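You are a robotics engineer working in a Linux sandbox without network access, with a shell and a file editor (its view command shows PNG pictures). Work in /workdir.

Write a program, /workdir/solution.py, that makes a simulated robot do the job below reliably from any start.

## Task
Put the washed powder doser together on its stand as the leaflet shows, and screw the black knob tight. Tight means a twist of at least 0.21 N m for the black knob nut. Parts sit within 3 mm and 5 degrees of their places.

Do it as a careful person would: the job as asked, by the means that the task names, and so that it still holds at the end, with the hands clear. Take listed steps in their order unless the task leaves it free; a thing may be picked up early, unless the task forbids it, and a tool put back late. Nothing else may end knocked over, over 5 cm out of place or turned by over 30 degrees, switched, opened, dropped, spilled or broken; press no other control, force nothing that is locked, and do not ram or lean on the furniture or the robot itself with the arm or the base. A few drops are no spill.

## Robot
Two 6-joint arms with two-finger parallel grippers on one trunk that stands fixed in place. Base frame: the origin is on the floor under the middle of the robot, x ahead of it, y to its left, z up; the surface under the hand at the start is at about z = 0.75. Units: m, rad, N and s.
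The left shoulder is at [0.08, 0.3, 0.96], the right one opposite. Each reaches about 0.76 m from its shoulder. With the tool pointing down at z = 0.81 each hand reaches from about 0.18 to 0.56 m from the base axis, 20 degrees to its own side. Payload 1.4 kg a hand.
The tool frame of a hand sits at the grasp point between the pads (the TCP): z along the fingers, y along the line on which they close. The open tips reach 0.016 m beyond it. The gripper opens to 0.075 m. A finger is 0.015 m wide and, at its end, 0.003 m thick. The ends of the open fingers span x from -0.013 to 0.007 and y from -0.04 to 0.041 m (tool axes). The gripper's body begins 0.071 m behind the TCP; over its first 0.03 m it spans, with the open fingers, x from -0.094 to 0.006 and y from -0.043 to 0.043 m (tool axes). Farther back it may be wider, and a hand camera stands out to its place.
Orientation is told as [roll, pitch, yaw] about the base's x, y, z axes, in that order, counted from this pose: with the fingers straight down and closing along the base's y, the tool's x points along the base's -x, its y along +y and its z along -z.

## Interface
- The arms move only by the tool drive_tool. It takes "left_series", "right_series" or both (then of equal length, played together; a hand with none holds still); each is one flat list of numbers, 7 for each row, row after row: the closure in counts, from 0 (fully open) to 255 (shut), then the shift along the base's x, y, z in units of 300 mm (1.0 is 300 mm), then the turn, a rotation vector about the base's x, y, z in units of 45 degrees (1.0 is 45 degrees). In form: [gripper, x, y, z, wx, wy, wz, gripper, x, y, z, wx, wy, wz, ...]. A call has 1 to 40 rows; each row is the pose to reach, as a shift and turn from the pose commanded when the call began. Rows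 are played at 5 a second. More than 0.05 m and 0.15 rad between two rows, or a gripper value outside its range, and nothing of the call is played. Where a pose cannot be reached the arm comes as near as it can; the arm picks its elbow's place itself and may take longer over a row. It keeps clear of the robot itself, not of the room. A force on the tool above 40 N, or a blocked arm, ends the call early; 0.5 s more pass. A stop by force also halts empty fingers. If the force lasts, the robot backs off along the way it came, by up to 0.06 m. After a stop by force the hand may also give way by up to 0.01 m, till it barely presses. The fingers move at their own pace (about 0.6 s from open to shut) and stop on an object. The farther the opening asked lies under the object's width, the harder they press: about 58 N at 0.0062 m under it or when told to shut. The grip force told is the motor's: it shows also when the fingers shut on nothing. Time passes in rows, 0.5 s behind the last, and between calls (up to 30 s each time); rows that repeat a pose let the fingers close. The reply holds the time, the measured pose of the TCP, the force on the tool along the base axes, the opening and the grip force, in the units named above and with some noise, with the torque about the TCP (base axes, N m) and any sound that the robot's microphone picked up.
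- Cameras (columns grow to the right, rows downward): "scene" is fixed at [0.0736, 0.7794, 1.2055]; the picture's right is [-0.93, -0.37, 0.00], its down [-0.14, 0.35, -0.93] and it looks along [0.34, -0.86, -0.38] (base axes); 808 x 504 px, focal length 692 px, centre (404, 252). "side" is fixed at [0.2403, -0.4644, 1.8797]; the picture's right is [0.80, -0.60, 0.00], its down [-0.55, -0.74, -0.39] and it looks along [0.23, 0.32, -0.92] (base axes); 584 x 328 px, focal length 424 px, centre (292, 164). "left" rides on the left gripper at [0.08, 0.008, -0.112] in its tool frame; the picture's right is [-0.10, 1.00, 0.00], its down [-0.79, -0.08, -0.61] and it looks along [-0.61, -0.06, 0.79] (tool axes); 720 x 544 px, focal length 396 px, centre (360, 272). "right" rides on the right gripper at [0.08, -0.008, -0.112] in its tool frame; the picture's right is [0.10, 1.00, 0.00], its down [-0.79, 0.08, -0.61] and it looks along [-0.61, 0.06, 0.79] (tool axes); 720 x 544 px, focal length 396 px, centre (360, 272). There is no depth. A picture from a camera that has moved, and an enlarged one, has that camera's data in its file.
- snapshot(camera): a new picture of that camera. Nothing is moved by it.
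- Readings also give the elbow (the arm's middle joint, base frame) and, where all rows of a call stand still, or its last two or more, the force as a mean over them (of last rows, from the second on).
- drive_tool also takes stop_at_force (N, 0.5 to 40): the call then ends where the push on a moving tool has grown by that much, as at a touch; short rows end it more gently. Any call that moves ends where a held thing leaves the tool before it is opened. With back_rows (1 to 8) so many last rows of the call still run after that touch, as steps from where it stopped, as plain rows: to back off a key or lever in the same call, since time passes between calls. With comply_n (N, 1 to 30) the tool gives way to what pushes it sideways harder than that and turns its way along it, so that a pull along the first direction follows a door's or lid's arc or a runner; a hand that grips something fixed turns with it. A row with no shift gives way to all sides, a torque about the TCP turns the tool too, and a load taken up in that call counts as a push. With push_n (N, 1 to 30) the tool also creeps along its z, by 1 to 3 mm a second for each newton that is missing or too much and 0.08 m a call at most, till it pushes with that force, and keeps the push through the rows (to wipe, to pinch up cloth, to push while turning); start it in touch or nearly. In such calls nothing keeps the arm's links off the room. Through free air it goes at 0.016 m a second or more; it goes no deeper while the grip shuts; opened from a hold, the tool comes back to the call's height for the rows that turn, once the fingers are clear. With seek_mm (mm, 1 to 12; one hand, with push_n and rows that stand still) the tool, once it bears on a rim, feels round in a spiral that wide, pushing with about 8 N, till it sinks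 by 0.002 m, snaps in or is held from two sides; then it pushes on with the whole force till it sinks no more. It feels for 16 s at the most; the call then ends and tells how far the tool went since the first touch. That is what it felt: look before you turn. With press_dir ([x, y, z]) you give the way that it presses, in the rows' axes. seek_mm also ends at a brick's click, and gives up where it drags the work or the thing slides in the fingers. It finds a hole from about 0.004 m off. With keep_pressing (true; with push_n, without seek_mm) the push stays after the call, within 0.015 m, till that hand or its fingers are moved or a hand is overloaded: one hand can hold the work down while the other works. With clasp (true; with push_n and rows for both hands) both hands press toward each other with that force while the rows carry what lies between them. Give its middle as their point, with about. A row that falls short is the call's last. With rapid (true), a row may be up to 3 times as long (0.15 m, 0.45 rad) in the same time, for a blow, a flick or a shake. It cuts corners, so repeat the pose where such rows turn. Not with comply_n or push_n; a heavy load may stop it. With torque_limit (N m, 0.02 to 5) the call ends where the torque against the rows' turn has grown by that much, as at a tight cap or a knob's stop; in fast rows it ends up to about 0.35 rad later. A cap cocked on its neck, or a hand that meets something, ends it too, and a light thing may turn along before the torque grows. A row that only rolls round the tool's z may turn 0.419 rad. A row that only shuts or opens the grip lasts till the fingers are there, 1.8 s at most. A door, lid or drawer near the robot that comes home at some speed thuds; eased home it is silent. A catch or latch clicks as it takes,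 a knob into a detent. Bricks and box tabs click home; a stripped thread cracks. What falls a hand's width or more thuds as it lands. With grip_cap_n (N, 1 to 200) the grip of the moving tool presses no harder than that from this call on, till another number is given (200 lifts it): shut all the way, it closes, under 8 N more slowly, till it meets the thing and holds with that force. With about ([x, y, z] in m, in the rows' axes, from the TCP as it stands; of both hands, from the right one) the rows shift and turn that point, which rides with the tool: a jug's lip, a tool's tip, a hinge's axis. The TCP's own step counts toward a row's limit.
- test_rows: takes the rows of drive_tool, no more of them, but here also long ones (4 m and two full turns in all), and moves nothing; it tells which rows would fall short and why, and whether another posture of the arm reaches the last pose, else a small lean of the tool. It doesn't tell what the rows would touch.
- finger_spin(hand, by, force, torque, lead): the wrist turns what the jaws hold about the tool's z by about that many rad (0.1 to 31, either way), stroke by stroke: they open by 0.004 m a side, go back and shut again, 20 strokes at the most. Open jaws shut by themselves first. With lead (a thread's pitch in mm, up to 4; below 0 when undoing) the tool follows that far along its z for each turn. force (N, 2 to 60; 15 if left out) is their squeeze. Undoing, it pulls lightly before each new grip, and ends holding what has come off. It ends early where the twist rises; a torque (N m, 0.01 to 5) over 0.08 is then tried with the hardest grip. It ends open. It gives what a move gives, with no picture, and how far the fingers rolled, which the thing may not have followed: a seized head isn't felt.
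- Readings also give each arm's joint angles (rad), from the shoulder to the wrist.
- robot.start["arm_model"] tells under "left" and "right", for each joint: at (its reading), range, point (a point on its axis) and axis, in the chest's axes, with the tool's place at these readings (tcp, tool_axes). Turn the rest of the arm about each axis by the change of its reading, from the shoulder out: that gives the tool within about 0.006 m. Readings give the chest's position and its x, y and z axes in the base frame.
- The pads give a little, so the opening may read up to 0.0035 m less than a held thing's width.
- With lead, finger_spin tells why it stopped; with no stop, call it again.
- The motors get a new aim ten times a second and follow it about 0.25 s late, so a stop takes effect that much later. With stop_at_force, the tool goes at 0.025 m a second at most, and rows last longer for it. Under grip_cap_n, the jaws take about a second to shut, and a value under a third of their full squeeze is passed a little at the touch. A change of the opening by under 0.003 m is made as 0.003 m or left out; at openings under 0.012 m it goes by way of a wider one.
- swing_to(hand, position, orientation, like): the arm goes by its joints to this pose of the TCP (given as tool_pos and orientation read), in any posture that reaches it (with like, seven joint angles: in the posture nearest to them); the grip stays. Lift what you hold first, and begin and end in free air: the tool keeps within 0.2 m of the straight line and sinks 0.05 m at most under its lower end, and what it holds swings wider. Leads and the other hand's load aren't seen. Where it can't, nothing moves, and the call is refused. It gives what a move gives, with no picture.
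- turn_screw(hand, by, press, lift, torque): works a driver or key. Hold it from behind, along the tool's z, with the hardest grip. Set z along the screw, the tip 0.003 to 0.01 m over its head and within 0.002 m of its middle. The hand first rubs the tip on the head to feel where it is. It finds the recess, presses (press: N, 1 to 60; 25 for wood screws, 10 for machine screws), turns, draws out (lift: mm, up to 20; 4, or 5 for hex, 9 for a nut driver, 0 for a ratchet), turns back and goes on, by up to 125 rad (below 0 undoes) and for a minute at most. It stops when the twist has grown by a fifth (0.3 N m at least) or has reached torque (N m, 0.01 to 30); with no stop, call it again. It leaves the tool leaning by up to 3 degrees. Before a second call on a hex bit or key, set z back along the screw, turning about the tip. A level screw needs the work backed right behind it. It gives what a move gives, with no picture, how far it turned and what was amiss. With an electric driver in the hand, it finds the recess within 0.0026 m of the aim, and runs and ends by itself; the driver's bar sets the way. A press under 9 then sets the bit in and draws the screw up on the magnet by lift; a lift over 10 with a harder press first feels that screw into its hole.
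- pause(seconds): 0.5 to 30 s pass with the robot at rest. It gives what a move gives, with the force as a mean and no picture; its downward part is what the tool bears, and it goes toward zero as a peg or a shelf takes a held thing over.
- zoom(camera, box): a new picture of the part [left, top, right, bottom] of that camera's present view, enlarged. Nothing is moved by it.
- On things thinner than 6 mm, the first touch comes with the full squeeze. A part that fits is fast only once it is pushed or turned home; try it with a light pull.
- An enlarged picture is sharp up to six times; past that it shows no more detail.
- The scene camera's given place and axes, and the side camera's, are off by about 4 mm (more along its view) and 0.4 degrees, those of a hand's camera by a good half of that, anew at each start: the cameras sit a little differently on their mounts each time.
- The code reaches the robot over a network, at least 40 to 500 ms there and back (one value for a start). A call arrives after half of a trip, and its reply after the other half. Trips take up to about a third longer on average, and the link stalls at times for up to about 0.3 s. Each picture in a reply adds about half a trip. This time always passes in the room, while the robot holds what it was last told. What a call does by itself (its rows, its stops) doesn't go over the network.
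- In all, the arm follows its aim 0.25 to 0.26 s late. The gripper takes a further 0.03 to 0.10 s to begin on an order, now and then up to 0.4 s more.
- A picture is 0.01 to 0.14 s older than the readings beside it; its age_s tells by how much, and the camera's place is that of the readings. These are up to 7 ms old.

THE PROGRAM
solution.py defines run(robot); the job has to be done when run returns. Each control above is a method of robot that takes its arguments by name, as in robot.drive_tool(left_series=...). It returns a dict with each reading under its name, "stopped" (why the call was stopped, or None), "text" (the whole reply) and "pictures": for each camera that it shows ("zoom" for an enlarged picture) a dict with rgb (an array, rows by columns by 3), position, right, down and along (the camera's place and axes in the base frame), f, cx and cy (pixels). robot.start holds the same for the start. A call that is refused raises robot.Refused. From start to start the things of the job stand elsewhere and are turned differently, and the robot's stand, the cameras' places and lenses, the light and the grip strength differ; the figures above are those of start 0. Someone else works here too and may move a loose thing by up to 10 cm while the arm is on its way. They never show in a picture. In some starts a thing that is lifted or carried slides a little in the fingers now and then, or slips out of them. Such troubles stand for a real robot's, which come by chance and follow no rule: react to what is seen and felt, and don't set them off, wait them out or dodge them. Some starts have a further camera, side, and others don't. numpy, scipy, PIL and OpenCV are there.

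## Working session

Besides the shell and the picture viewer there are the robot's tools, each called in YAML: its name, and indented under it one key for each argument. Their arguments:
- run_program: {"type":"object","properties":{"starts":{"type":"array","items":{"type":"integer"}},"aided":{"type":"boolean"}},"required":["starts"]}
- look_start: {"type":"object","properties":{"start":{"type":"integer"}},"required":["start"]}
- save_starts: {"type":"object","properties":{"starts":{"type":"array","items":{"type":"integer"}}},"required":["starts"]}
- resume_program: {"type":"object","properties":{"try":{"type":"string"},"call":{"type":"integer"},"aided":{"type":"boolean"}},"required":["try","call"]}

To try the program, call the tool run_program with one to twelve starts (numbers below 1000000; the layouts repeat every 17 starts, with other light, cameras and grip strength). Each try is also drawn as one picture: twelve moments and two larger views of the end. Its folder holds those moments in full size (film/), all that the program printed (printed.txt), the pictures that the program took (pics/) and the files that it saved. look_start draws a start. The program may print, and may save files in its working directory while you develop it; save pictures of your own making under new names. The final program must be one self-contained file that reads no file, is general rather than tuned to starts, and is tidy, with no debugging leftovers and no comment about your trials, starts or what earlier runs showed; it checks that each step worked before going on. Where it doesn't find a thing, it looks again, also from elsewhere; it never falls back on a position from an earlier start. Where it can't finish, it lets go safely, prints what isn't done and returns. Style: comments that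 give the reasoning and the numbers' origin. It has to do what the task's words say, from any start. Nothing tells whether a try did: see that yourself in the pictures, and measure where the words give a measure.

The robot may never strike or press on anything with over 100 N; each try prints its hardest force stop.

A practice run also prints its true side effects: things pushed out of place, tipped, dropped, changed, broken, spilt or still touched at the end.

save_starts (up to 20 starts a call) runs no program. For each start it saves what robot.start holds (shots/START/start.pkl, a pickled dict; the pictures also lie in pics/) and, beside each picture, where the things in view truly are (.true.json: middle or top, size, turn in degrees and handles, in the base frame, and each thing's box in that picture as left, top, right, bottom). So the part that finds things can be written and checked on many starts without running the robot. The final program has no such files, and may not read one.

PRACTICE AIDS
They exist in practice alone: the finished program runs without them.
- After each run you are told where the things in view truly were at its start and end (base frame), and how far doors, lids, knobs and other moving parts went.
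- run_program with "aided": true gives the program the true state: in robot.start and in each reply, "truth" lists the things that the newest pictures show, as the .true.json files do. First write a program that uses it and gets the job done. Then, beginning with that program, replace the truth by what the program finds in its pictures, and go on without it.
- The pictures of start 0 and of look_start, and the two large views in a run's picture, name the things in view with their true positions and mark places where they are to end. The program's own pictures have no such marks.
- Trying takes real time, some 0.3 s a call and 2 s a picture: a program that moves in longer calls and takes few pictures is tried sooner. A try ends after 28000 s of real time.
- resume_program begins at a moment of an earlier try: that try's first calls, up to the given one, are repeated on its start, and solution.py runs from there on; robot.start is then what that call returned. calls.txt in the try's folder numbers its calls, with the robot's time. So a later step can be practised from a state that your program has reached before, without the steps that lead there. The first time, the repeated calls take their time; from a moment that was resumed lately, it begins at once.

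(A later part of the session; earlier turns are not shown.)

View /tmp/a.jpg

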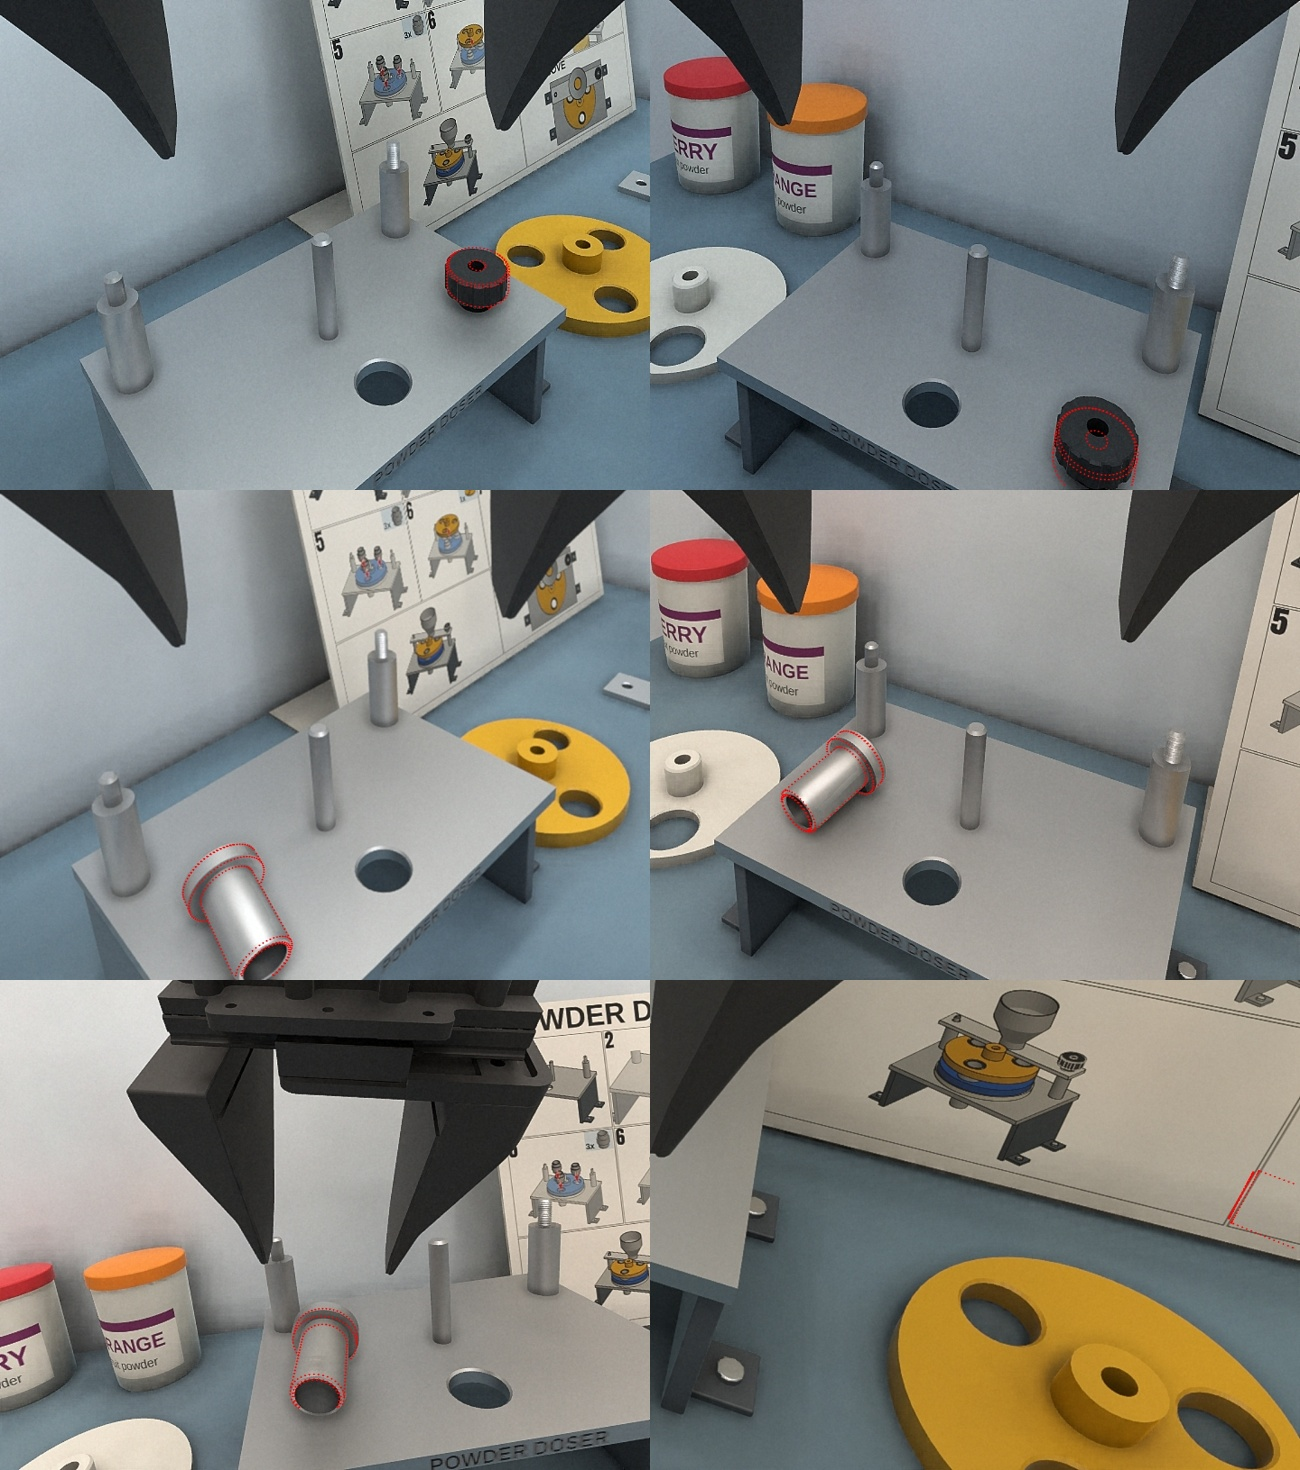

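```bash
cd /workdir && wc -l src/*.py dev/*.py | tail -60 && cat src/1_shapes.py
```

```text
   366 src/1_shapes.py
   380 src/2_vision.py
   280 src/3_arm.py
   375 src/4_workplace.py
   250 src/5_handling.py
   365 src/6_job.py
    12 dev/a1.py
    24 dev/a2.py
    41 dev/a3.py
    26 dev/a4.py
     8 dev/a5.py
    12 dev/build.py
    16 dev/g1.py
    16 dev/g2.py
    25 dev/g3.py
    41 dev/hooks.py
    37 dev/kin0.py
    25 dev/m1.py
     7 dev/m2.py
   126 dev/meas.py
     7 dev/off.py
    14 dev/r1.py
    14 dev/r2.py
    32 dev/r3.py
    62 dev/r4.py
    11 dev/r5.py
    25 dev/r6.py
    20 dev/r7.py
    50 dev/r8.py
    26 dev/state.py
    16 dev/t1.py
     8 dev/t10.py
    10 dev/t11.py
    13 dev/t12.py
    19 dev/t13.py
    21 dev/t14.py
    14 dev/t15.py
    30 dev/t2.py
    42 dev/t3.py
    21 dev/t4.py
    22 dev/t5.py
    16 dev/t6.py
    23 dev/t7.py
    13 dev/t8.py
    12 dev/t9.py
    13 dev/util.py
  2986 total
"""Put the powder doser together on its stand and screw the black knob tight.

The leaflet's order is: spout, white wear plate, blue wheel, three cups, yellow top plate,
hopper, knob.  The fits have about 0.25 mm of play and 1 mm chamfers, while the arms' readings
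are millimetres and degrees off.  So all is done by sight: models of the parts are fitted to the
edges in the hand cameras' pictures, one hand watching while the other one puts a part in.

Units are m, rad and N, except in the parts' drawings, which are in mm.  A pose is a 4 x 4 matrix.
"""
import collections
import contextlib
import copy
import functools
import itertools

import cv2
import numpy as np
from scipy.spatial import ConvexHull

MM = 1e-3
DEG = np.pi / 180
TABLE = 0.75                       # the table's height; the arms are calibrated to agree with it
UP = np.array([0.0, 0.0, 1.0])
DOWN = np.diag([-1.0, 1.0, -1.0])  # the tool's axes at orientation [0, 0, 0]


class Trouble(Exception):
    """A try has failed; the next one may do better."""


class Impasse(Exception):
    """The job can't be finished."""


# ---------------------------------------------------------------------------------------- poses

def turn(vector):
    return cv2.Rodrigues(np.asarray(vector, float))[0]


def turn_vector(R):
    """Inverse of turn(); cv2's own rounds tiny turns to zero."""
    axis = np.array([R[2, 1] - R[1, 2], R[0, 2] - R[2, 0], R[1, 0] - R[0, 1]]) / 2
    sine, cosine = np.linalg.norm(axis), (np.trace(R) - 1) / 2
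    if sine < 1e-4:
        return axis if cosine > 0 else cv2.Rodrigues(np.ascontiguousarray(R))[0].ravel()
    return axis / sine * np.arctan2(sine, cosine)


def pose(position=(0, 0, 0), R=None):
    T = np.eye(4)
    T[:3, 3] = position
    if R is not None:
        T[:3, :3] = R
    return T


def upright(position, yaw=0.0):
    return pose(position, turn(UP * yaw))


def spin(yaw):
    return upright((0, 0, 0), yaw)


def inverse(T):
    return pose(-T[:3, :3].T @ T[:3, 3], T[:3, :3].T)


def apply(T, points):
    return points @ T[:3, :3].T + T[:3, 3]


def shifted(T, shift):
    return pose(T[:3, 3] + shift, T[:3, :3])


def nudged(T, step):
    """T shifted by step[:3] and turned about its own origin by step[3:], both in base axes."""
    return pose(T[:3, 3] + step[:3], turn(step[3:]) @ T[:3, :3])


def step_between(start, end):
    return np.r_[end[:3, 3] - start[:3, 3], turn_vector(end[:3, :3] @ start[:3, :3].T)]


def yaw_of(T):
    """The turn about the vertical that is left when the lean is taken out."""
    return np.arctan2(T[1, 0] - T[0, 1], T[0, 0] + T[1, 1])


def lean_of(T):
    return np.arccos(np.clip(T[2, 2], -1, 1))


def wrapped(angle, period=2 * np.pi):
    return (angle + period / 2) % period - period / 2


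def heading(azimuth):
    return np.array([np.cos(azimuth), np.sin(azimuth), 0.0])


def tool_axes(azimuth, tilt):
    """Fingers closing level, pointing toward azimuth and tilted up from straight down."""
    return turn(UP * azimuth) @ turn([0, -tilt, 0]) @ DOWN


def cross(a, b):
    """np.cross along the last axis, without its overhead."""
    return a[..., [1, 2, 0]] * b[..., [2, 0, 1]] - a[..., [2, 0, 1]] * b[..., [1, 2, 0]]


# --------------------------------------------------------------------------------------- shapes

class Shape:
    """A solid made of upright turned pieces, bores through them, and convex blocks.

    A turned piece or bore is (x, y, [(z, radius), ...]); a block is a list of corners.
    The solid's visible edges are its rings, its boxes' edges, the given lines and its outline.
    """
    PITCH = 0.5 * MM  # spacing of the points kept along an edge

    def __init__(self, turned=(), bores=(), boxes=(), blocks=(), lines=()):
        cones, runs = [], []
        for sign, pieces in ((1, turned), (-1, bores)):
            for x, y, profile in pieces:
                cones += [(x, y, z0, z1, r0, r1, sign / MM)
                          for (z0, r0), (z1, r1) in zip(profile, profile[1:]) if z1 > z0]
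                runs += [self.ring(x * MM, y * MM, z * MM, r * MM) for z, r in profile]
        self.cones = np.array(cones, float).reshape(-1, 7) * MM
        blocks, lines = list(blocks), list(lines)
        for low, high in boxes:
            corners = np.array(list(itertools.product(*zip(low, high))))
            blocks.append(corners)
            lines += [(a, b) for a, b in itertools.combinations(corners, 2) if np.sum(a != b) == 1]
        self.blocks = [np.unique(ConvexHull(np.array(b) * MM).equations.round(7), axis=0) for b in blocks]
        self.runs = runs + [self.line(np.array(a) * MM, np.array(b) * MM) for a, b in lines]
        corners = [np.array(b) * MM for b in blocks] + [points for points, _ in self.runs]
        low, high = np.vstack(corners).min(0), np.vstack(corners).max(0)
        self.middle, self.extent, self.height = (low + high) / 2, np.linalg.norm(high - low) / 2, high[2]
        self.points = np.vstack([points[::12] for points, _ in self.runs] or corners)

    @classmethod
    def ring(cls, x, y, z, radius):
        count = int(2 * np.pi * radius / cls.PITCH)
        angle = np.arange(count) * 2 * np.pi / count
        c, s = np.cos(angle), np.sin(angle)
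        return np.c_[x + radius * c, y + radius * s, z + 0 * c], np.c_[-s, c, 0 * c]

    @classmethod
    def line(cls, a, b):
        length = np.linalg.norm(b - a)
        count = max(1, int(length / cls.PITCH))
        return a + np.outer((np.arange(count) + 0.5) / count, b - a), np.tile((b - a) / length, (count, 1))

    def edges(self, eye, spacing):
        """Points and tangents on all edges as they lie for this eye, hidden ones included."""
        runs = list(self.runs)
        for x, y, z0, z1, r0, r1, sign in self.cones:
            if sign < 0 or z1 - z0 < 3 * MM:
                continue
            away = np.hypot(eye[0] - x, eye[1] - y)
            grazing = (r0 + (r1 - r0) / (z1 - z0) * (eye[2] - z0)) / max(away, MM)
            if abs(grazing) < 1:
                for side in (-1, 1):
                    out = heading(np.arctan2(eye[1] - y, eye[0] - x) + side * np.arccos(grazing))
                    runs.append(self.line([x, y, z0] + r0 * out, [x, y, z1] + r1 * out))
        stride = max(1, round(spacing / self.PITCH))
        return tuple(np.vstack([run[k][stride // 2::stride] for run in runs]) for k in (0, 1))

    def thickness(self, points, eye):
        """How much of the solid lies between each point and the eye."""
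        way = eye - points
        length = np.linalg.norm(way, axis=1)
        way = way / length[:, None]
        way[np.abs(way) < 1e-9] = 1e-9
        total = np.zeros(len(points))
        if len(self.cones):
            x, y, z0, z1, r0, r1, sign = self.cones.T[:, :, None]
            (px, py, pz), (dx, dy, dz) = points.T, way.T
            slope = (r1 - r0) / (z1 - z0)
            radius, growth = r0 + slope * (pz - z0), slope * dz
            a = dx * dx + dy * dy - growth ** 2
            a[np.abs(a) < 1e-12] = 1e-12
            b = (px - x) * dx + (py - y) * dy - radius * growth
            root = np.sqrt(np.maximum(b * b - a * ((px - x) ** 2 + (py - y) ** 2 - radius ** 2), 0))
            first, last = -b / a - root / np.abs(a), -b / a + root / np.abs(a)
            # A ray steeper than the cone's flank stays inside it toward the cone's wide end.
            enter = np.where(a > 0, first, np.where(growth > 0, last, -np.inf))
            leave = np.where(a > 0, last, np.where(growth > 0, np.inf, first))
            ends = (z0 - pz) / dz, (z1 - pz) / dz
            enter = np.maximum(np.maximum(enter, np.minimum(*ends)), 0)
            leave = np.minimum(np.minimum(leave, np.maximum(*ends)), length)
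            total += (sign * np.maximum(leave - enter, 0)).sum(0)
        for planes in self.blocks:
            rate = way @ planes[:, :3].T
            rate[np.abs(rate) < 1e-9] = 1e-9
            reach = -(points @ planes[:, :3].T + planes[:, 3] + 1e-6) / rate
            enter = np.maximum(np.where(rate < 0, reach, 0).max(1), 0)
            leave = np.minimum(np.where(rate > 0, reach, np.inf).min(1), length)
            total += np.maximum(leave - enter, 0)
        return total

    def clearance(self, points):
        """Each point's distance from the solid with its bores filled; below 0 inside."""
        least = np.inf
        outer = self.cones[self.cones[:, 6] > 0]
        if len(outer):
            x, y, z0, z1, r0, r1, _ = outer.T[:, :, None]
            px, py, pz = points.T
            aside = np.hypot(px - x, py - y) - (r0 + (r1 - r0) * np.clip((pz - z0) / (z1 - z0), 0, 1))
            above = np.maximum(z0 - pz, pz - z1)
            least = (np.hypot(np.maximum(aside, 0), np.maximum(above, 0))
                     + np.minimum(np.maximum(aside, above), 0)).min(0)
        for planes in self.blocks:
            least = np.minimum(least, (points @ planes[:, :3].T + planes[:, 3]).max(1))
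        return least


def chamfered_bore(x, y, radius, low, high, chamfer=1.0):
    return x, y, [(low, radius + chamfer), (low + chamfer, radius), (high - chamfer, radius),
                  (high, radius + chamfer)]


# The drawings were measured by fitting them to enlarged pictures (good to about 0.1 mm).
# A part's origin is the middle of its underside.  The stand's is the foot of its spindle, with
# x to the right and y to the rear as the leaflet shows it.
STAND_HEIGHT = 85 * MM
CUP_HOLES = [(0.0, -40.0), (34.64, 20.0), (-34.64, 20.0)]  # on a circle of 40 mm, one in front
STAND = Shape(
    turned=[(0, 0, [(0, 5), (56.1, 5), (57.5, 3.6)]),
            (-86, 40, [(0, 9), (45.5, 9), (45.5, 4), (58, 4), (59.3, 2.7)]),
            (86, 40, [(0, 9), (45.5, 9), (45.5, 3.7), (62.5, 3.7)])],
    bores=[chamfered_bore(0, -40, 12.25, -8, 0)],
    boxes=[((-102, -70, -8), (102, 70, 0)),
           ((-102, -60, -85), (-94, 60, -8)), ((94, -60, -85), (102, 60, -8))])
# Behind the stand the leaflet leans back and the powder tubs stand; the hands keep out of there.
BACKDROP = Shape(blocks=[[(x, y, z) for x in (40, 650) for y, z in ((88, -85), (185, 225), (260, 225), (260, -85))],
                         list(itertools.product((-650, 40), (103, 260), (-85, 32)))])


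class Kind:
    """A kind of part: its shape, how it is held and how it goes onto the stand (all in mm).

    face:   height and radii of rings on its top, by which it is looked for
    grips:  radius of the round that is gripped, height of the fingertips, top of that round
    seat:   where its origin ends up on the stand
    entry:  how far above the seat it first meets what it fits on or in
    period: the turn after which it looks the same; None if it is round
    key:    how far from its axis it has to fit on something, so that its turn matters
    rests:  the leans (degrees, about its x) at which its outline lets it lie when it has toppled
    """

    def __init__(self, name, shape, face, grips, seat, entry, period=None, key=0, rests=()):
        self.name, self.shape, self.period, self.key = name, shape, period, key * MM
        self.rests = np.array(rests) * DEG
        self.girth = shape.cones[:, 4:6].max()
        self.face = face[0] * MM, np.array(face[1]) * MM
        self.grips, self.seat, self.entry = np.array(grips) * MM, np.array(seat) * MM, entry * MM

    def resting(self, place, lean=0.0, yaw=0.0):
        """Its pose when it stands or lies with its middle over this place on the table."""
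        R = turn(UP * yaw) @ turn([lean, 0, 0])
        return pose(place - R @ self.shape.middle * [1, 1, 0] - UP * (self.shape.points @ R[2]).min(), R)


SPOUT = Kind(
    "outlet spout",
    Shape(turned=[(0, 0, [(0, 10.7), (1.3, 12), (36, 12), (36, 17), (43, 17), (44, 16)])],
          bores=[(0, 0, [(0, 10), (34, 10), (44, 11.9)])]),
    face=(44, [11.9, 16.5]), grips=[(17, 34.5, 43)], seat=(0, -40, -36), entry=36, rests=[82, 180])
WHITE = Kind(
    "white wear plate",
    Shape(turned=[(0, 0, [(0, 64), (8, 64), (8, 12), (28.6, 12), (30, 10.6)])],
          bores=[(0, 0, [(0, 5.25), (30, 5.25)]), chamfered_bore(0, -40, 17.45, 0, 8)]),
    face=(8, [64]), grips=[(12, 11.5, 28)], seat=(0, 0, 0), entry=57.5, period=2 * np.pi, key=40)
WHEEL = Kind(
    "blue cup wheel",
    Shape(turned=[(0, 0, [(0, 62), (12, 62), (12, 18), (23.4, 18)])],
          bores=[(0, 0, [(0, 12.2), (23.4, 12.2)])] + [chamfered_bore(*c, 13.25, 0, 12) for c in CUP_HOLES]),
    face=(12, [62]), grips=[(18, 13.5, 23.4)], seat=(0, 0, 8), entry=22, period=2 * np.pi / 3, key=15)
CUP = Kind(
    "measuring cup",
    Shape(turned=[(0, 0, [(0, 11.6), (1.4, 13), (11.6, 13), (11.6, 16), (23.6, 16), (23.6, 13),
                          (33.8, 13), (35.2, 11.6)])],
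          bores=[(0, 0, [(0, 10.25), (35.2, 10.25)])]),
    face=(35.2, [10.25, 12.3]), grips=[(16, 13.5, 23.6), (13, 25, 33.8)], seat=(0, 0, 8.4), entry=11.6,
    rests=[90])
YELLOW = Kind(
    "yellow top plate",
    Shape(turned=[(0, 0, [(0, 62), (12, 62), (12, 14), (28, 14)])],
          bores=[(0, 0, [(0, 5.2), (28, 5.2)])] + [chamfered_bore(*c, 13.35, 0, 12, 1.2) for c in CUP_HOLES]),
    face=(12, [62]), grips=[(14, 14.5, 28)], seat=(0, 0, 32), entry=25.5, period=2 * np.pi / 3, key=40)
HOPPER = Kind(
    "powder hopper",
    Shape(turned=[(0, 0, [(6, 15.5), (18, 15.5), (52, 36), (82, 36)])],
          bores=[(0, 0, [(52, 34.8), (82, 34.8)])] + [chamfered_bore(x, 0, 4.25, 0, 6, 0.85) for x in (-86, 86)],
          boxes=[((-100, -18, 0), (100, 18, 6))]),
    face=(82, [35.4]), grips=[(36, 50, 82)], seat=(0, 40, 45.2), entry=17, period=np.pi, key=86,
    rests=[71, 180])
KNOB = Kind(
    "black knob nut",
    Shape(turned=[(0, 0, [(0, 8.6), (9, 8.6), (9, 15.8), (21, 15.8), (22, 14.8)])],
          bores=[(0, 0, [(0, 4.1), (22, 4.1)])]),
    face=(22, [15.3]), grips=[(16, 6, 21), (16, 9, 21)], seat=(86, 40, 58.4), entry=4.1, rests=[90, 51, 180])
THREAD = 7.25 * MM  # the knob's seat is where its thread begins; it is screwed down this far from there
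LEAD = 1.25 * MM    # for each turn: M8
ORDER = [SPOUT, WHITE, WHEEL, CUP, CUP, CUP, YELLOW, HOPPER, KNOB]


# The hand, in its tool frame (mm), from the robot's data and from pictures of it.  Each finger
# is a triangular plate, straight on the camera's side (+x) and thickening toward its root.
FULLY_OPEN = 75 * MM
FINGER_SECTIONS = [(16, -5, 3), (-12, -28, 7), (-54, -75, 24), (-71, -94, 26)]  # z, far x, thickness
FINGER_BACK = 7                                                                # near x
HAND_BOXES = [((-94, -43, -85), (8, 43, -54)),     # slides
              ((-74, -30, -200), (-14, 30, -85)),  # motors
              ((-14, -9, -128), (80, 9, -117))]    # the camera's stalk
CAMERA_CUBE = [(89 + dx, y, -121 + dz) for y in (-20, 20) for dx, dz in ((16, 2), (-2, 16), (-16, -2), (2, -16))]


def finger_blocks(opening, margin=0.0):
    blocks = []
    for side in (-1, 1):
        sections = [[(x, side * (opening / MM / 2 + y), z + margin * (z > 0))
                     for x in (far - margin, FINGER_BACK + margin) for y in (-margin / 2, thick + margin)]
                    for z, far, thick in FINGER_SECTIONS]
        blocks += [a + b for a, b in zip(sections, sections[1:])]
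    return blocks


@functools.lru_cache(None)
def hand_shape(opening):
    """What the hand hides in a picture, with a margin for its own uncertain place."""
    boxes = [list(itertools.product(*zip(*box))) for box in HAND_BOXES[:2]]
    return Shape(blocks=finger_blocks(opening, margin=1.5) + boxes)


@functools.lru_cache(None)
def hand_points(opening):
    """Points along the hand's edges, for keeping it clear of things."""
    points = []
    boxes = [list(itertools.product(*zip(*box))) for box in HAND_BOXES]
    for blocks, pitch in ((finger_blocks(opening), 6), (boxes + [CAMERA_CUBE], 16)):
        for corners in blocks:
            for a, b in itertools.combinations(np.array(corners, float), 2):
                points.append(np.linspace(a, b, 2 + int(np.linalg.norm(b - a) / pitch)))
    points = np.vstack(points)
    return points[np.unique((points / 3).round(), axis=0, return_index=True)[1]] * MM


def finger_outline(opening):
    """The fingers' outline as their own camera sees it, averaged over many camera mountings."""
    lines = []
    for side in (-1, 1):
        y = opening / MM / 2
        for path in ([(-9.4, y, 9), (-19.1, y, -3), (-26.5, y, -15), (-34.8, y, -27)],
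                     [(7.3, y + 3, 9), (7.3, y + 5.2, -3), (7.3, y + 6.9, -13), (7.3, y + 11.8, -25),
                      (7.3, y + 17.7, -39), (7.3, y + 23.4, -53)],
                     [(5.3, y, 14.3), (-2.7, y, 14.3)], [(6.3, y + 0.5, 14.6), (6.3, y + 2.5, 14.6)]):
            path = np.array(path) * [1, side, 1]
            lines += list(zip(path, path[1:]))
    return Shape(lines=lines)
```

```bash
cd /workdir && cat src/2_vision.py
```

```text
# --------------------------------------------------------------------------------------- vision

class Frame:
    """A pose.  With a covariance (of a step as in nudged()) fit() may change it."""

    def __init__(self, T, covariance=None):
        self.T = T
        self.expect(T, covariance)

    def expect(self, T, covariance):
        self.T, self.prior, self.covariance = T, T, covariance


def spread(level, height, lean, yaw):
    """The covariance of a pose from its four kinds of standard deviation."""
    return np.diag(np.array([level, level, height, lean, lean, yaw]) ** 2)


class Body:
    """A shape in a frame; several can share one, as the cups share the wheel's."""

    def __init__(self, shape, frame, offset=np.eye(4), kind=None):
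        self.shape, self.frame, self.offset, self.kind = shape, frame, offset, kind

    @property
    def T(self):
        return self.frame.T @ self.offset

    @property
    def middle(self):
        return apply(self.T, self.shape.middle)


class View:
    """A picture and the frame of its camera (x right, y down, z along the view).

    arm and q tell which arm took it at which angles; hands are the bodies of the hands in it.
    """

    def __init__(self, picture, frame, arm=None, hands=()):
        self.frame, self.rgb = frame, picture["rgb"]
        self.arm, self.q, self.hands = arm, arm and arm.q, list(hands)
        self.f, self.centre = picture["f"], np.array([picture["cx"], picture["cy"]]) - 0.5
        self.size = np.array(self.rgb.shape[1::-1])
        # The square root evens out the contrast of edges on dark and on bright things.
        self.image = cv2.GaussianBlur(16 * np.sqrt(self.rgb.astype(np.float32) + 4), (0, 0), 0.8)
        dx, dy = (cv2.Sobel(self.image, cv2.CV_32F, *axis, scale=1 / 8) for axis in ((1, 0), (0, 1)))
        strength = np.sqrt((dx * dx + dy * dy).sum(2))
        self.noise = max(0.7, float(np.percentile(strength[::3, ::3], 30)))
        # The edges, thinned to their crests, as the cosine and sine of twice their direction.
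        cos2, sin2 = (dx * dx - dy * dy).sum(2), 2 * (dx * dy).sum(2)
        angle = np.arctan2(sin2, cos2) / 2
        u, v = np.meshgrid(*(np.arange(n, dtype=np.float32) for n in self.size))
        weight = 1 / (strength ** 2 + (1.5 + 2.5 * self.noise) ** 2)
        for side in (-1, 1):
            weight *= strength >= cv2.remap(strength, u + side * np.cos(angle), v + side * np.sin(angle),
                                            cv2.INTER_LINEAR)
        self.crests, self.maps = np.dstack([cos2 * weight, sin2 * weight]), {}

    @property
    def eye(self):
        return self.frame.T[:3, 3]

    def project(self, points):
        local = (points - self.eye) @ self.frame.T[:3, :3]
        return self.centre + self.f * local[..., :2] / np.maximum(local[..., 2:], MM)

    def shows(self, pixels, border=4):
        return np.all((pixels > border) & (pixels < self.size - 1 - border), axis=-1)

    def scale(self, point):
        """Pixels per metre at a point."""
        return self.f / max((point - self.eye) @ self.frame.T[:3, 2], 0.05)

    def normals(self, points, tangents):
        """The points' pixels, the edges' normals there, and how long the tangents look."""
        pixels = self.project(points)
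        along = (self.project(points + 1e-4 * tangents) - pixels) / 1e-4
        length = np.maximum(np.linalg.norm(along, axis=-1), 1e-9)
        return pixels, along[..., ::-1] * [1, -1] / length[..., None], length

    def nearest_edges(self, pixels, normals, reach):
        """Distance along each normal to the nearest clear edge within reach; nan without one."""
        steps = np.arange(-reach - 1, reach + 1.01, 0.5)
        profile = 0
        for aside in (-2, -1, 0, 1, 2):
            grid = (pixels + aside * normals[:, ::-1] * [1, -1])[:, None] + normals[:, None] * steps[:, None]
            profile = profile + cv2.remap(self.image, grid.astype(np.float32), None, cv2.INTER_LINEAR,
                                          borderMode=cv2.BORDER_REPLICATE) / 5
        slope = np.linalg.norm(profile[:, 2:] - profile[:, :-2], axis=2)
        before, here, after, steps = slope[:, :-2], slope[:, 1:-1], slope[:, 2:], steps[2:-2]
        merit = ((here > before) & (here >= after) & (here > 1.5 + 1.3 * self.noise)) \
            * np.minimum(here, 12) * np.exp(-0.5 * (steps / (0.6 * reach)) ** 2)
        best = np.arange(len(pixels)), merit.argmax(1)
        between = 0.25 * (before - after)[best] / np.minimum((before - 2 * here + after)[best], -1e-6)
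        return np.where(merit[best] > 0, steps[best[1]] + between, np.nan)

    def direction_map(self, blur):
        """The crests smeared over blur pixels, in bytes: a clear edge comes to 50."""
        if blur not in self.maps:
            smeared = 50 * 2.5 * blur * cv2.GaussianBlur(self.crests, (0, 0), blur)
            self.maps[blur] = np.clip(smeared, -127, 127).round().astype(np.int8)
        return self.maps[blur]

    def agreement(self, points, tangents, shifts, blur):
        """For each shift of these edge points, how many of them lie on edges of their direction.

        Plain or speckled ground counts about nothing.
        """
        _, (nx, ny), _ = (x.T for x in self.normals(points + shifts.mean(0), tangents))
        wanted = np.float32(np.c_[nx * nx - ny * ny, 2 * nx * ny] / 50)
        points, shifts = (np.float32(x @ self.frame.T[:3, :3]) for x in (points - self.eye, shifts))
        counts = []
        for some in np.array_split(shifts, 1 + len(shifts) // 500):
            x, y, z = (some[:, k, None] + points[:, k] for k in range(3))
            scale = np.float32(self.f) / np.maximum(z, np.float32(MM))
            found = cv2.remap(self.direction_map(blur), x * scale + np.float32(self.centre[0]),
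                              y * scale + np.float32(self.centre[1]), cv2.INTER_NEAREST)
            counts.append(np.clip(found[..., 0] * wanted[:, 0] + found[..., 1] * wanted[:, 1], -0.5, 1).sum(1))
        return np.concatenate(counts)

    def colour(self, points):
        u, v = np.clip(self.project(points) + 0.5, 0, self.size - 1).astype(int).T
        return np.median(self.rgb[v, u], axis=0)


def unhidden(points, eye, bodies):
    """Which of the points no body hides from the eye."""
    free = np.ones(len(points), bool)
    if not len(points):
        return free
    middle = points.mean(0)
    sight, width = middle - eye, np.linalg.norm(points - middle, axis=1).max()
    for body in bodies:
        nearest = eye + sight * np.clip((body.middle - eye) @ sight / (sight @ sight), 0, 1)
        if np.linalg.norm(body.middle - nearest) > width + body.shape.extent:
            continue
        if free.any():
            to_body = inverse(body.T)
            free[free] = body.shape.thickness(apply(to_body, points[free]), apply(to_body, eye)) < 0.3 * MM
    return free


def visible_edges(view, body, scene, pixels_apart=4):
    """Points and tangents, in the body's own axes, on those of its edges that the view shows."""
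    T = body.T
    points, tangents = body.shape.edges(apply(inverse(T), view.eye), pixels_apart / view.scale(body.middle))
    keep = view.shows(view.project(apply(T, points)))
    keep[keep] = unhidden(apply(T, points[keep]), view.eye, [body, *(b for b in scene if b is not body), *view.hands])
    return points[keep], tangents[keep]


def fit(views, bodies, scene=(), reaches=(6, 4, 3, 2, 2)):
    """Move the free frames of cameras and bodies till the bodies' edges lie on the pictures'.

    Bodies in scene only hide things.  Each round looks for edges within its reach (pixels) and
    takes robust least-squares steps.  Returns for each body the share of its edge points that
    lie within a pixel of an edge, and their number.
    """
    frames = list({id(x.frame): x.frame for x in [*views, *bodies] if x.frame.covariance is not None}.values())
    column = {id(frame): slice(6 * k, 6 * k + 6) for k, frame in enumerate(frames)}
    prior = np.zeros((6 * len(frames),) * 2)
    for frame in frames:
        prior[column[id(frame)], column[id(frame)]] = np.linalg.inv(frame.covariance)
    scene = list(bodies) + [b for b in scene if b not in bodies]
    for number, reach in enumerate(reaches):
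        if number % 3 == 0:
            seen = [(view, body, *visible_edges(view, body, scene)) for view in views for body in bodies]
        rows, misses, weights = [np.zeros((0, len(prior)))], [[]], [[]]
        tally = {body: np.zeros(2) for body in bodies}
        for view, body, points, tangents in seen:
            if not len(points):
                continue
            points = apply(body.T, points)
            pixels, normals, length = view.normals(points, tangents @ body.T[:3, :3].T)
            weight = np.clip(length / view.scale(body.middle), 0.2, 1)  # foreshortened edges crowd
            miss = view.nearest_edges(pixels, normals, reach)
            tally[body] += weight[np.abs(miss) < 1].sum(), weight.sum()
            R = view.frame.T[:3, :3]
            local = (points - view.eye) @ R
            pull = np.c_[normals, -(normals * local[:, :2]).sum(1) / local[:, 2]] @ R.T * view.f / local[:, 2:]
            row = np.zeros((len(points), len(prior)))
            for frame, sign in ((body.frame, 1), (view.frame, -1)):
                if id(frame) in column:
                    row[:, column[id(frame)]] += sign * np.c_[pull, cross(points - frame.T[:3, 3], pull)]
            found = np.isfinite(miss)
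            rows.append(row[found])
            misses.append(miss[found])
            weights.append(weight[found])
        if not frames:
            continue
        J, miss, weight = np.vstack(rows), np.concatenate(misses), np.concatenate(weights)
        home = np.concatenate([step_between(frame.T, frame.prior) for frame in frames])
        step = np.zeros(len(prior))
        for _ in range(6):
            # A point counts as good to a pixel or more, since its neighbours' errors are alike.
            w = weight / (1 + ((miss - J @ step) / (0.3 * reach)) ** 2) ** 2 / (0.5 * reach) ** 2
            normal = J.T @ (J * w[:, None]) + prior
            step = np.linalg.solve(normal, J.T @ (w * miss) + prior @ home)
        posterior = np.linalg.inv(normal)
        for frame in frames:
            frame.T = nudged(frame.T, step[column[id(frame)]])
            frame.posterior = posterior[column[id(frame)], column[id(frame)]]
    return {body: (hits / max(count, 1), count) for body, (hits, count) in tally.items()}


def grid(*ranges):
    """All combinations of steps; each range is (reach to either side, step), or 0 for none."""
    axes = [np.arange(-round(r[0] / r[1]), round(r[0] / r[1]) + 1) * r[1] if r else [0.0] for r in ranges]
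    return np.stack(np.meshgrid(*axes, indexing="ij"), -1).reshape(-1, len(axes))


def matches(views, bodies, scene, shifts, tolerance, most=160):
    """For each shift of the bodies, the share of their edges that the pictures bear out.

    tolerance (m) is how far off an edge may be; most is how many points to use in a view.
    """
    hits, count = np.zeros(len(shifts)), 10  # a few stray points are no match
    for view in views:
        edges = [(body.T, *visible_edges(view, body, scene)) for body in bodies]
        points = np.vstack([apply(T, points) for T, points, _ in edges])
        tangents = np.vstack([tangents @ T[:3, :3].T for T, _, tangents in edges])
        if len(points):
            stride = 1 + len(points) // most
            blur = float(2 ** np.round(np.log2(np.clip(tolerance * view.scale(points.mean(0)), 1, 8))))
            hits += view.agreement(points[::stride], tangents[::stride], shifts, blur)
            count += len(points[::stride])
    return hits / count


def slide(views, body, scene, shifts, tolerance, poses=None, most=160):
    """Try a body at all these shifts (of these poses) and leave it where it matches best."""
    best = -1.0, body.frame.T
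    for body.frame.T in poses or [body.frame.T]:
        scores = matches(views, [body], scene, shifts, tolerance, most)
        if scores.max() > best[0]:
            best = scores.max(), shifted(body.frame.T, shifts[scores.argmax()])
    body.frame.T = best[1]
    return best[0]


def register(view, bodies, scene):
    """Correct the pose of a view's camera, up to a centimetre off, by bodies whose places are known."""
    before, shifts = view.frame.T, grid(*[(10 * MM, 1.5 * MM)] * 3)
    best = shifts[matches([view], bodies, scene, shifts, 1.2 * MM, most=500).argmax()]
    view.frame.expect(before, spread(3 * MM, 3 * MM, 0.4 * DEG, 0.4 * DEG))
    view.frame.T = shifted(before, -best)
    fit([view], bodies, scene, reaches=(8, 6, 4))
    for hand in view.hands:  # they are known relative to the camera
        hand.frame.T = view.frame.T @ inverse(before) @ hand.T


def tiles(places, size=0.06):
    """The places in groups over each of which a thing looks about the same."""
    cells = np.floor(places[:, :2] / size) @ [1000, 1]
    order = np.argsort(cells, kind="stable")
    return np.split(places[order], np.flatnonzero(np.diff(cells[order])) + 1) if len(places) else []


def peaks(places, scores, apart, most, least):
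    """The best places, no two nearer to each other than apart."""
    scores, found = scores.copy(), []
    while len(found) < most and len(scores) and scores.max() > least:
        found.append(scores.argmax())
        scores[np.linalg.norm(places - places[found[-1]], axis=1) < apart] = -1
    return found


def ring_places(view, kind, scene, places):
    """Those places on the table where the view shows rings like the ones on a part's top."""
    height, radii = kind.face
    groups = tiles(places[view.shows(view.project(places + UP * height), border=-20)])
    if not groups:
        return []
    around = np.array([heading(a) for a in np.arange(20) * np.pi / 10])
    points = np.vstack([UP * height + radius * around for radius in radii])
    tangents = np.tile(cross(UP, around), (len(radii), 1))
    places = np.vstack(groups)
    blur = 1.0 if view.scale(places.mean(0)) < 1500 else 2.0
    scores = np.concatenate([view.agreement(points, tangents, group, blur) for group in groups]) / len(points)
    found = places[peaks(places, scores, max(radii), 7 if max(radii) < 0.03 else 3, 0.25)]
    return found[unhidden(found + UP * (height + MM), view.eye, [*scene, *view.hands])]


def looks_like(kind, view, body, scene):
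    """Whether the colour of a part's top suits its kind, by a wide margin for tinted light."""
    height, radii = kind.face
    radius = {WHITE: 60 * MM, WHEEL: 58 * MM, YELLOW: 58 * MM, KNOB: 10 * MM}.get(kind)
    if radius is None:
        return True
    points = apply(body.T, Shape.ring(0, 0, height, radius)[0][::4])
    points = points[view.shows(view.project(points)) & unhidden(points, view.eye, [*scene, *view.hands])]
    if len(points) < 5:
        return False
    red, green, blue = view.colour(points)
    return {WHITE: min(red, green, blue) > max(90, 0.6 * max(red, green, blue)),
            WHEEL: blue > 1.5 * red and blue > 1.15 * green,
            YELLOW: red > 1.5 * blue,
            KNOB: max(red, green, blue) < 115}[kind]


def likely_poses(views, kind, trials, tolerance):
    """Scores and poses for a part, the best first.  A trial is a turn and places to try for its middle."""
    guesses = []
    for R, places in trials:
        for group in tiles(places, max(0.06, kind.shape.extent)):
            centre = group.mean(0)
            body = Body(kind.shape, Frame(pose(centre - R @ kind.shape.middle, R)))
            scores = matches(views, [body], (), group - centre, tolerance, most=80)
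            guesses.append((scores.max(), shifted(body.T, group[scores.argmax()] - centre)))
    return sorted(guesses, key=lambda guess: -guess[0])


def lying_trials(kind, places, step):
    """The trials for all the ways in which a part can rest on these places of the table."""
    for lean in (0, *kind.rests):
        for yaw in np.arange(0, 2 * np.pi if 0 < lean < np.pi else kind.period or step, step):
            T = kind.resting(np.zeros(3), lean, yaw)
            yield T[:3, :3], places + apply(T, kind.shape.middle)


def leaning_trials(kind, places, yaw):
    """The trials for a part that has dropped on uneven ground; neighbours' edges are 4 mm apart."""
    step = 4 * MM / kind.girth
    for lean in (*np.arange(0, 36 * DEG, step), *kind.rests):
        for way in np.linspace(0, 2 * np.pi, 1 + int(2 * np.pi * np.sin(lean) / step), endpoint=False):
            yield turn(heading(way) * lean) @ turn(UP * (yaw if lean < 45 * DEG else way)), places


def match_part(views, kind, T, scene, reach, any_yaw=False):
    """Fit a loose part that is within reach of pose T.  Returns it, and fit()'s two figures."""
    body = Body(kind.shape, Frame(T), kind=kind)
    if kind.period and any_yaw:
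        turned = [T @ spin(yaw) for yaw in np.arange(0, kind.period, 4 * DEG)]
        slide(views, body, scene, grid((reach, reach / 2), (reach, reach / 2), 0), 2 * MM, turned, most=400)
    # The arms sag differently from posture to posture, so even the table's height is in doubt.
    step = max(reach / 7, MM)
    slide(views, body, scene, grid((reach, step), (reach, step), (0.8 * reach, step)), 0.8 * step)
    found = body.T
    if lean_of(T) < 5 * DEG and T[2, 3] < TABLE + 15 * MM:
        body.frame.expect(upright([*found[:2, 3], TABLE], yaw_of(found)), spread(5 * MM, 3 * MM, 0.8 * DEG, 8 * DEG))
        reaches = (6, 4, 3, 2, 2) if reach > 5 * MM else (4, 3, 2, 2)
    else:
        body.frame.expect(found, spread(5 * MM, 3 * MM, 4 * DEG, 8 * DEG))
        reaches = (9, 7, 6, 4, 3, 2, 2)
    body.frame.T = found
    share, count = fit(views, [body], scene, reaches)[body]
    body.frame.covariance = None
    if count < 25 or not any(looks_like(kind, view, body, scene) for view in views):
        share = 0.0
    return body, share, count


def find_stand(view):
    """The stand's pose for a camera whose own pose may still be 6 degrees off, or None.

    Its top and posts are tried all over the table, turned up to 45 degrees from facing the robot.
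    """
    places = grid((0.2, 6 * MM), (0.42, 6 * MM), 0) + [0.58, 0, TABLE + STAND_HEIGHT]
    places = places[view.shows(view.project(places))]
    if not len(places):
        return None
    middle = places[np.linalg.norm(view.project(places) - view.size * [0.5, 0.25], axis=1).argmin()]
    guesses = []
    for yaw in np.arange(-135, -44, 4) * DEG:
        body = Body(STAND, Frame(upright(middle, yaw)))
        points, tangents = STAND.edges(apply(inverse(body.T), view.eye), 14 / view.scale(middle))
        seen = unhidden(apply(body.T, points), view.eye, [body])
        R = body.T[:3, :3]
        scores = view.agreement(middle + points[seen] @ R.T, tangents[seen] @ R.T, places - middle, 4.0) / seen.sum()
        guesses += [(scores[k], upright(places[k], yaw)) for k in peaks(places, scores, 0.015, 2, 0.05)]
    best = 0.55, None
    for _, T in sorted(guesses, key=lambda guess: -guess[0])[:10]:
        body = Body(STAND, Frame(T, spread(0.03, 0.03, 5 * DEG, 10 * DEG)))
        share, count = fit([view], [body], reaches=(20, 16, 12, 12, 9, 9, 6, 6, 4, 3, 2, 2))[body]
        if share > best[0] and count > 150 and lean_of(body.T) < 12 * DEG:
            best = share, body.T
    return best[1]
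```

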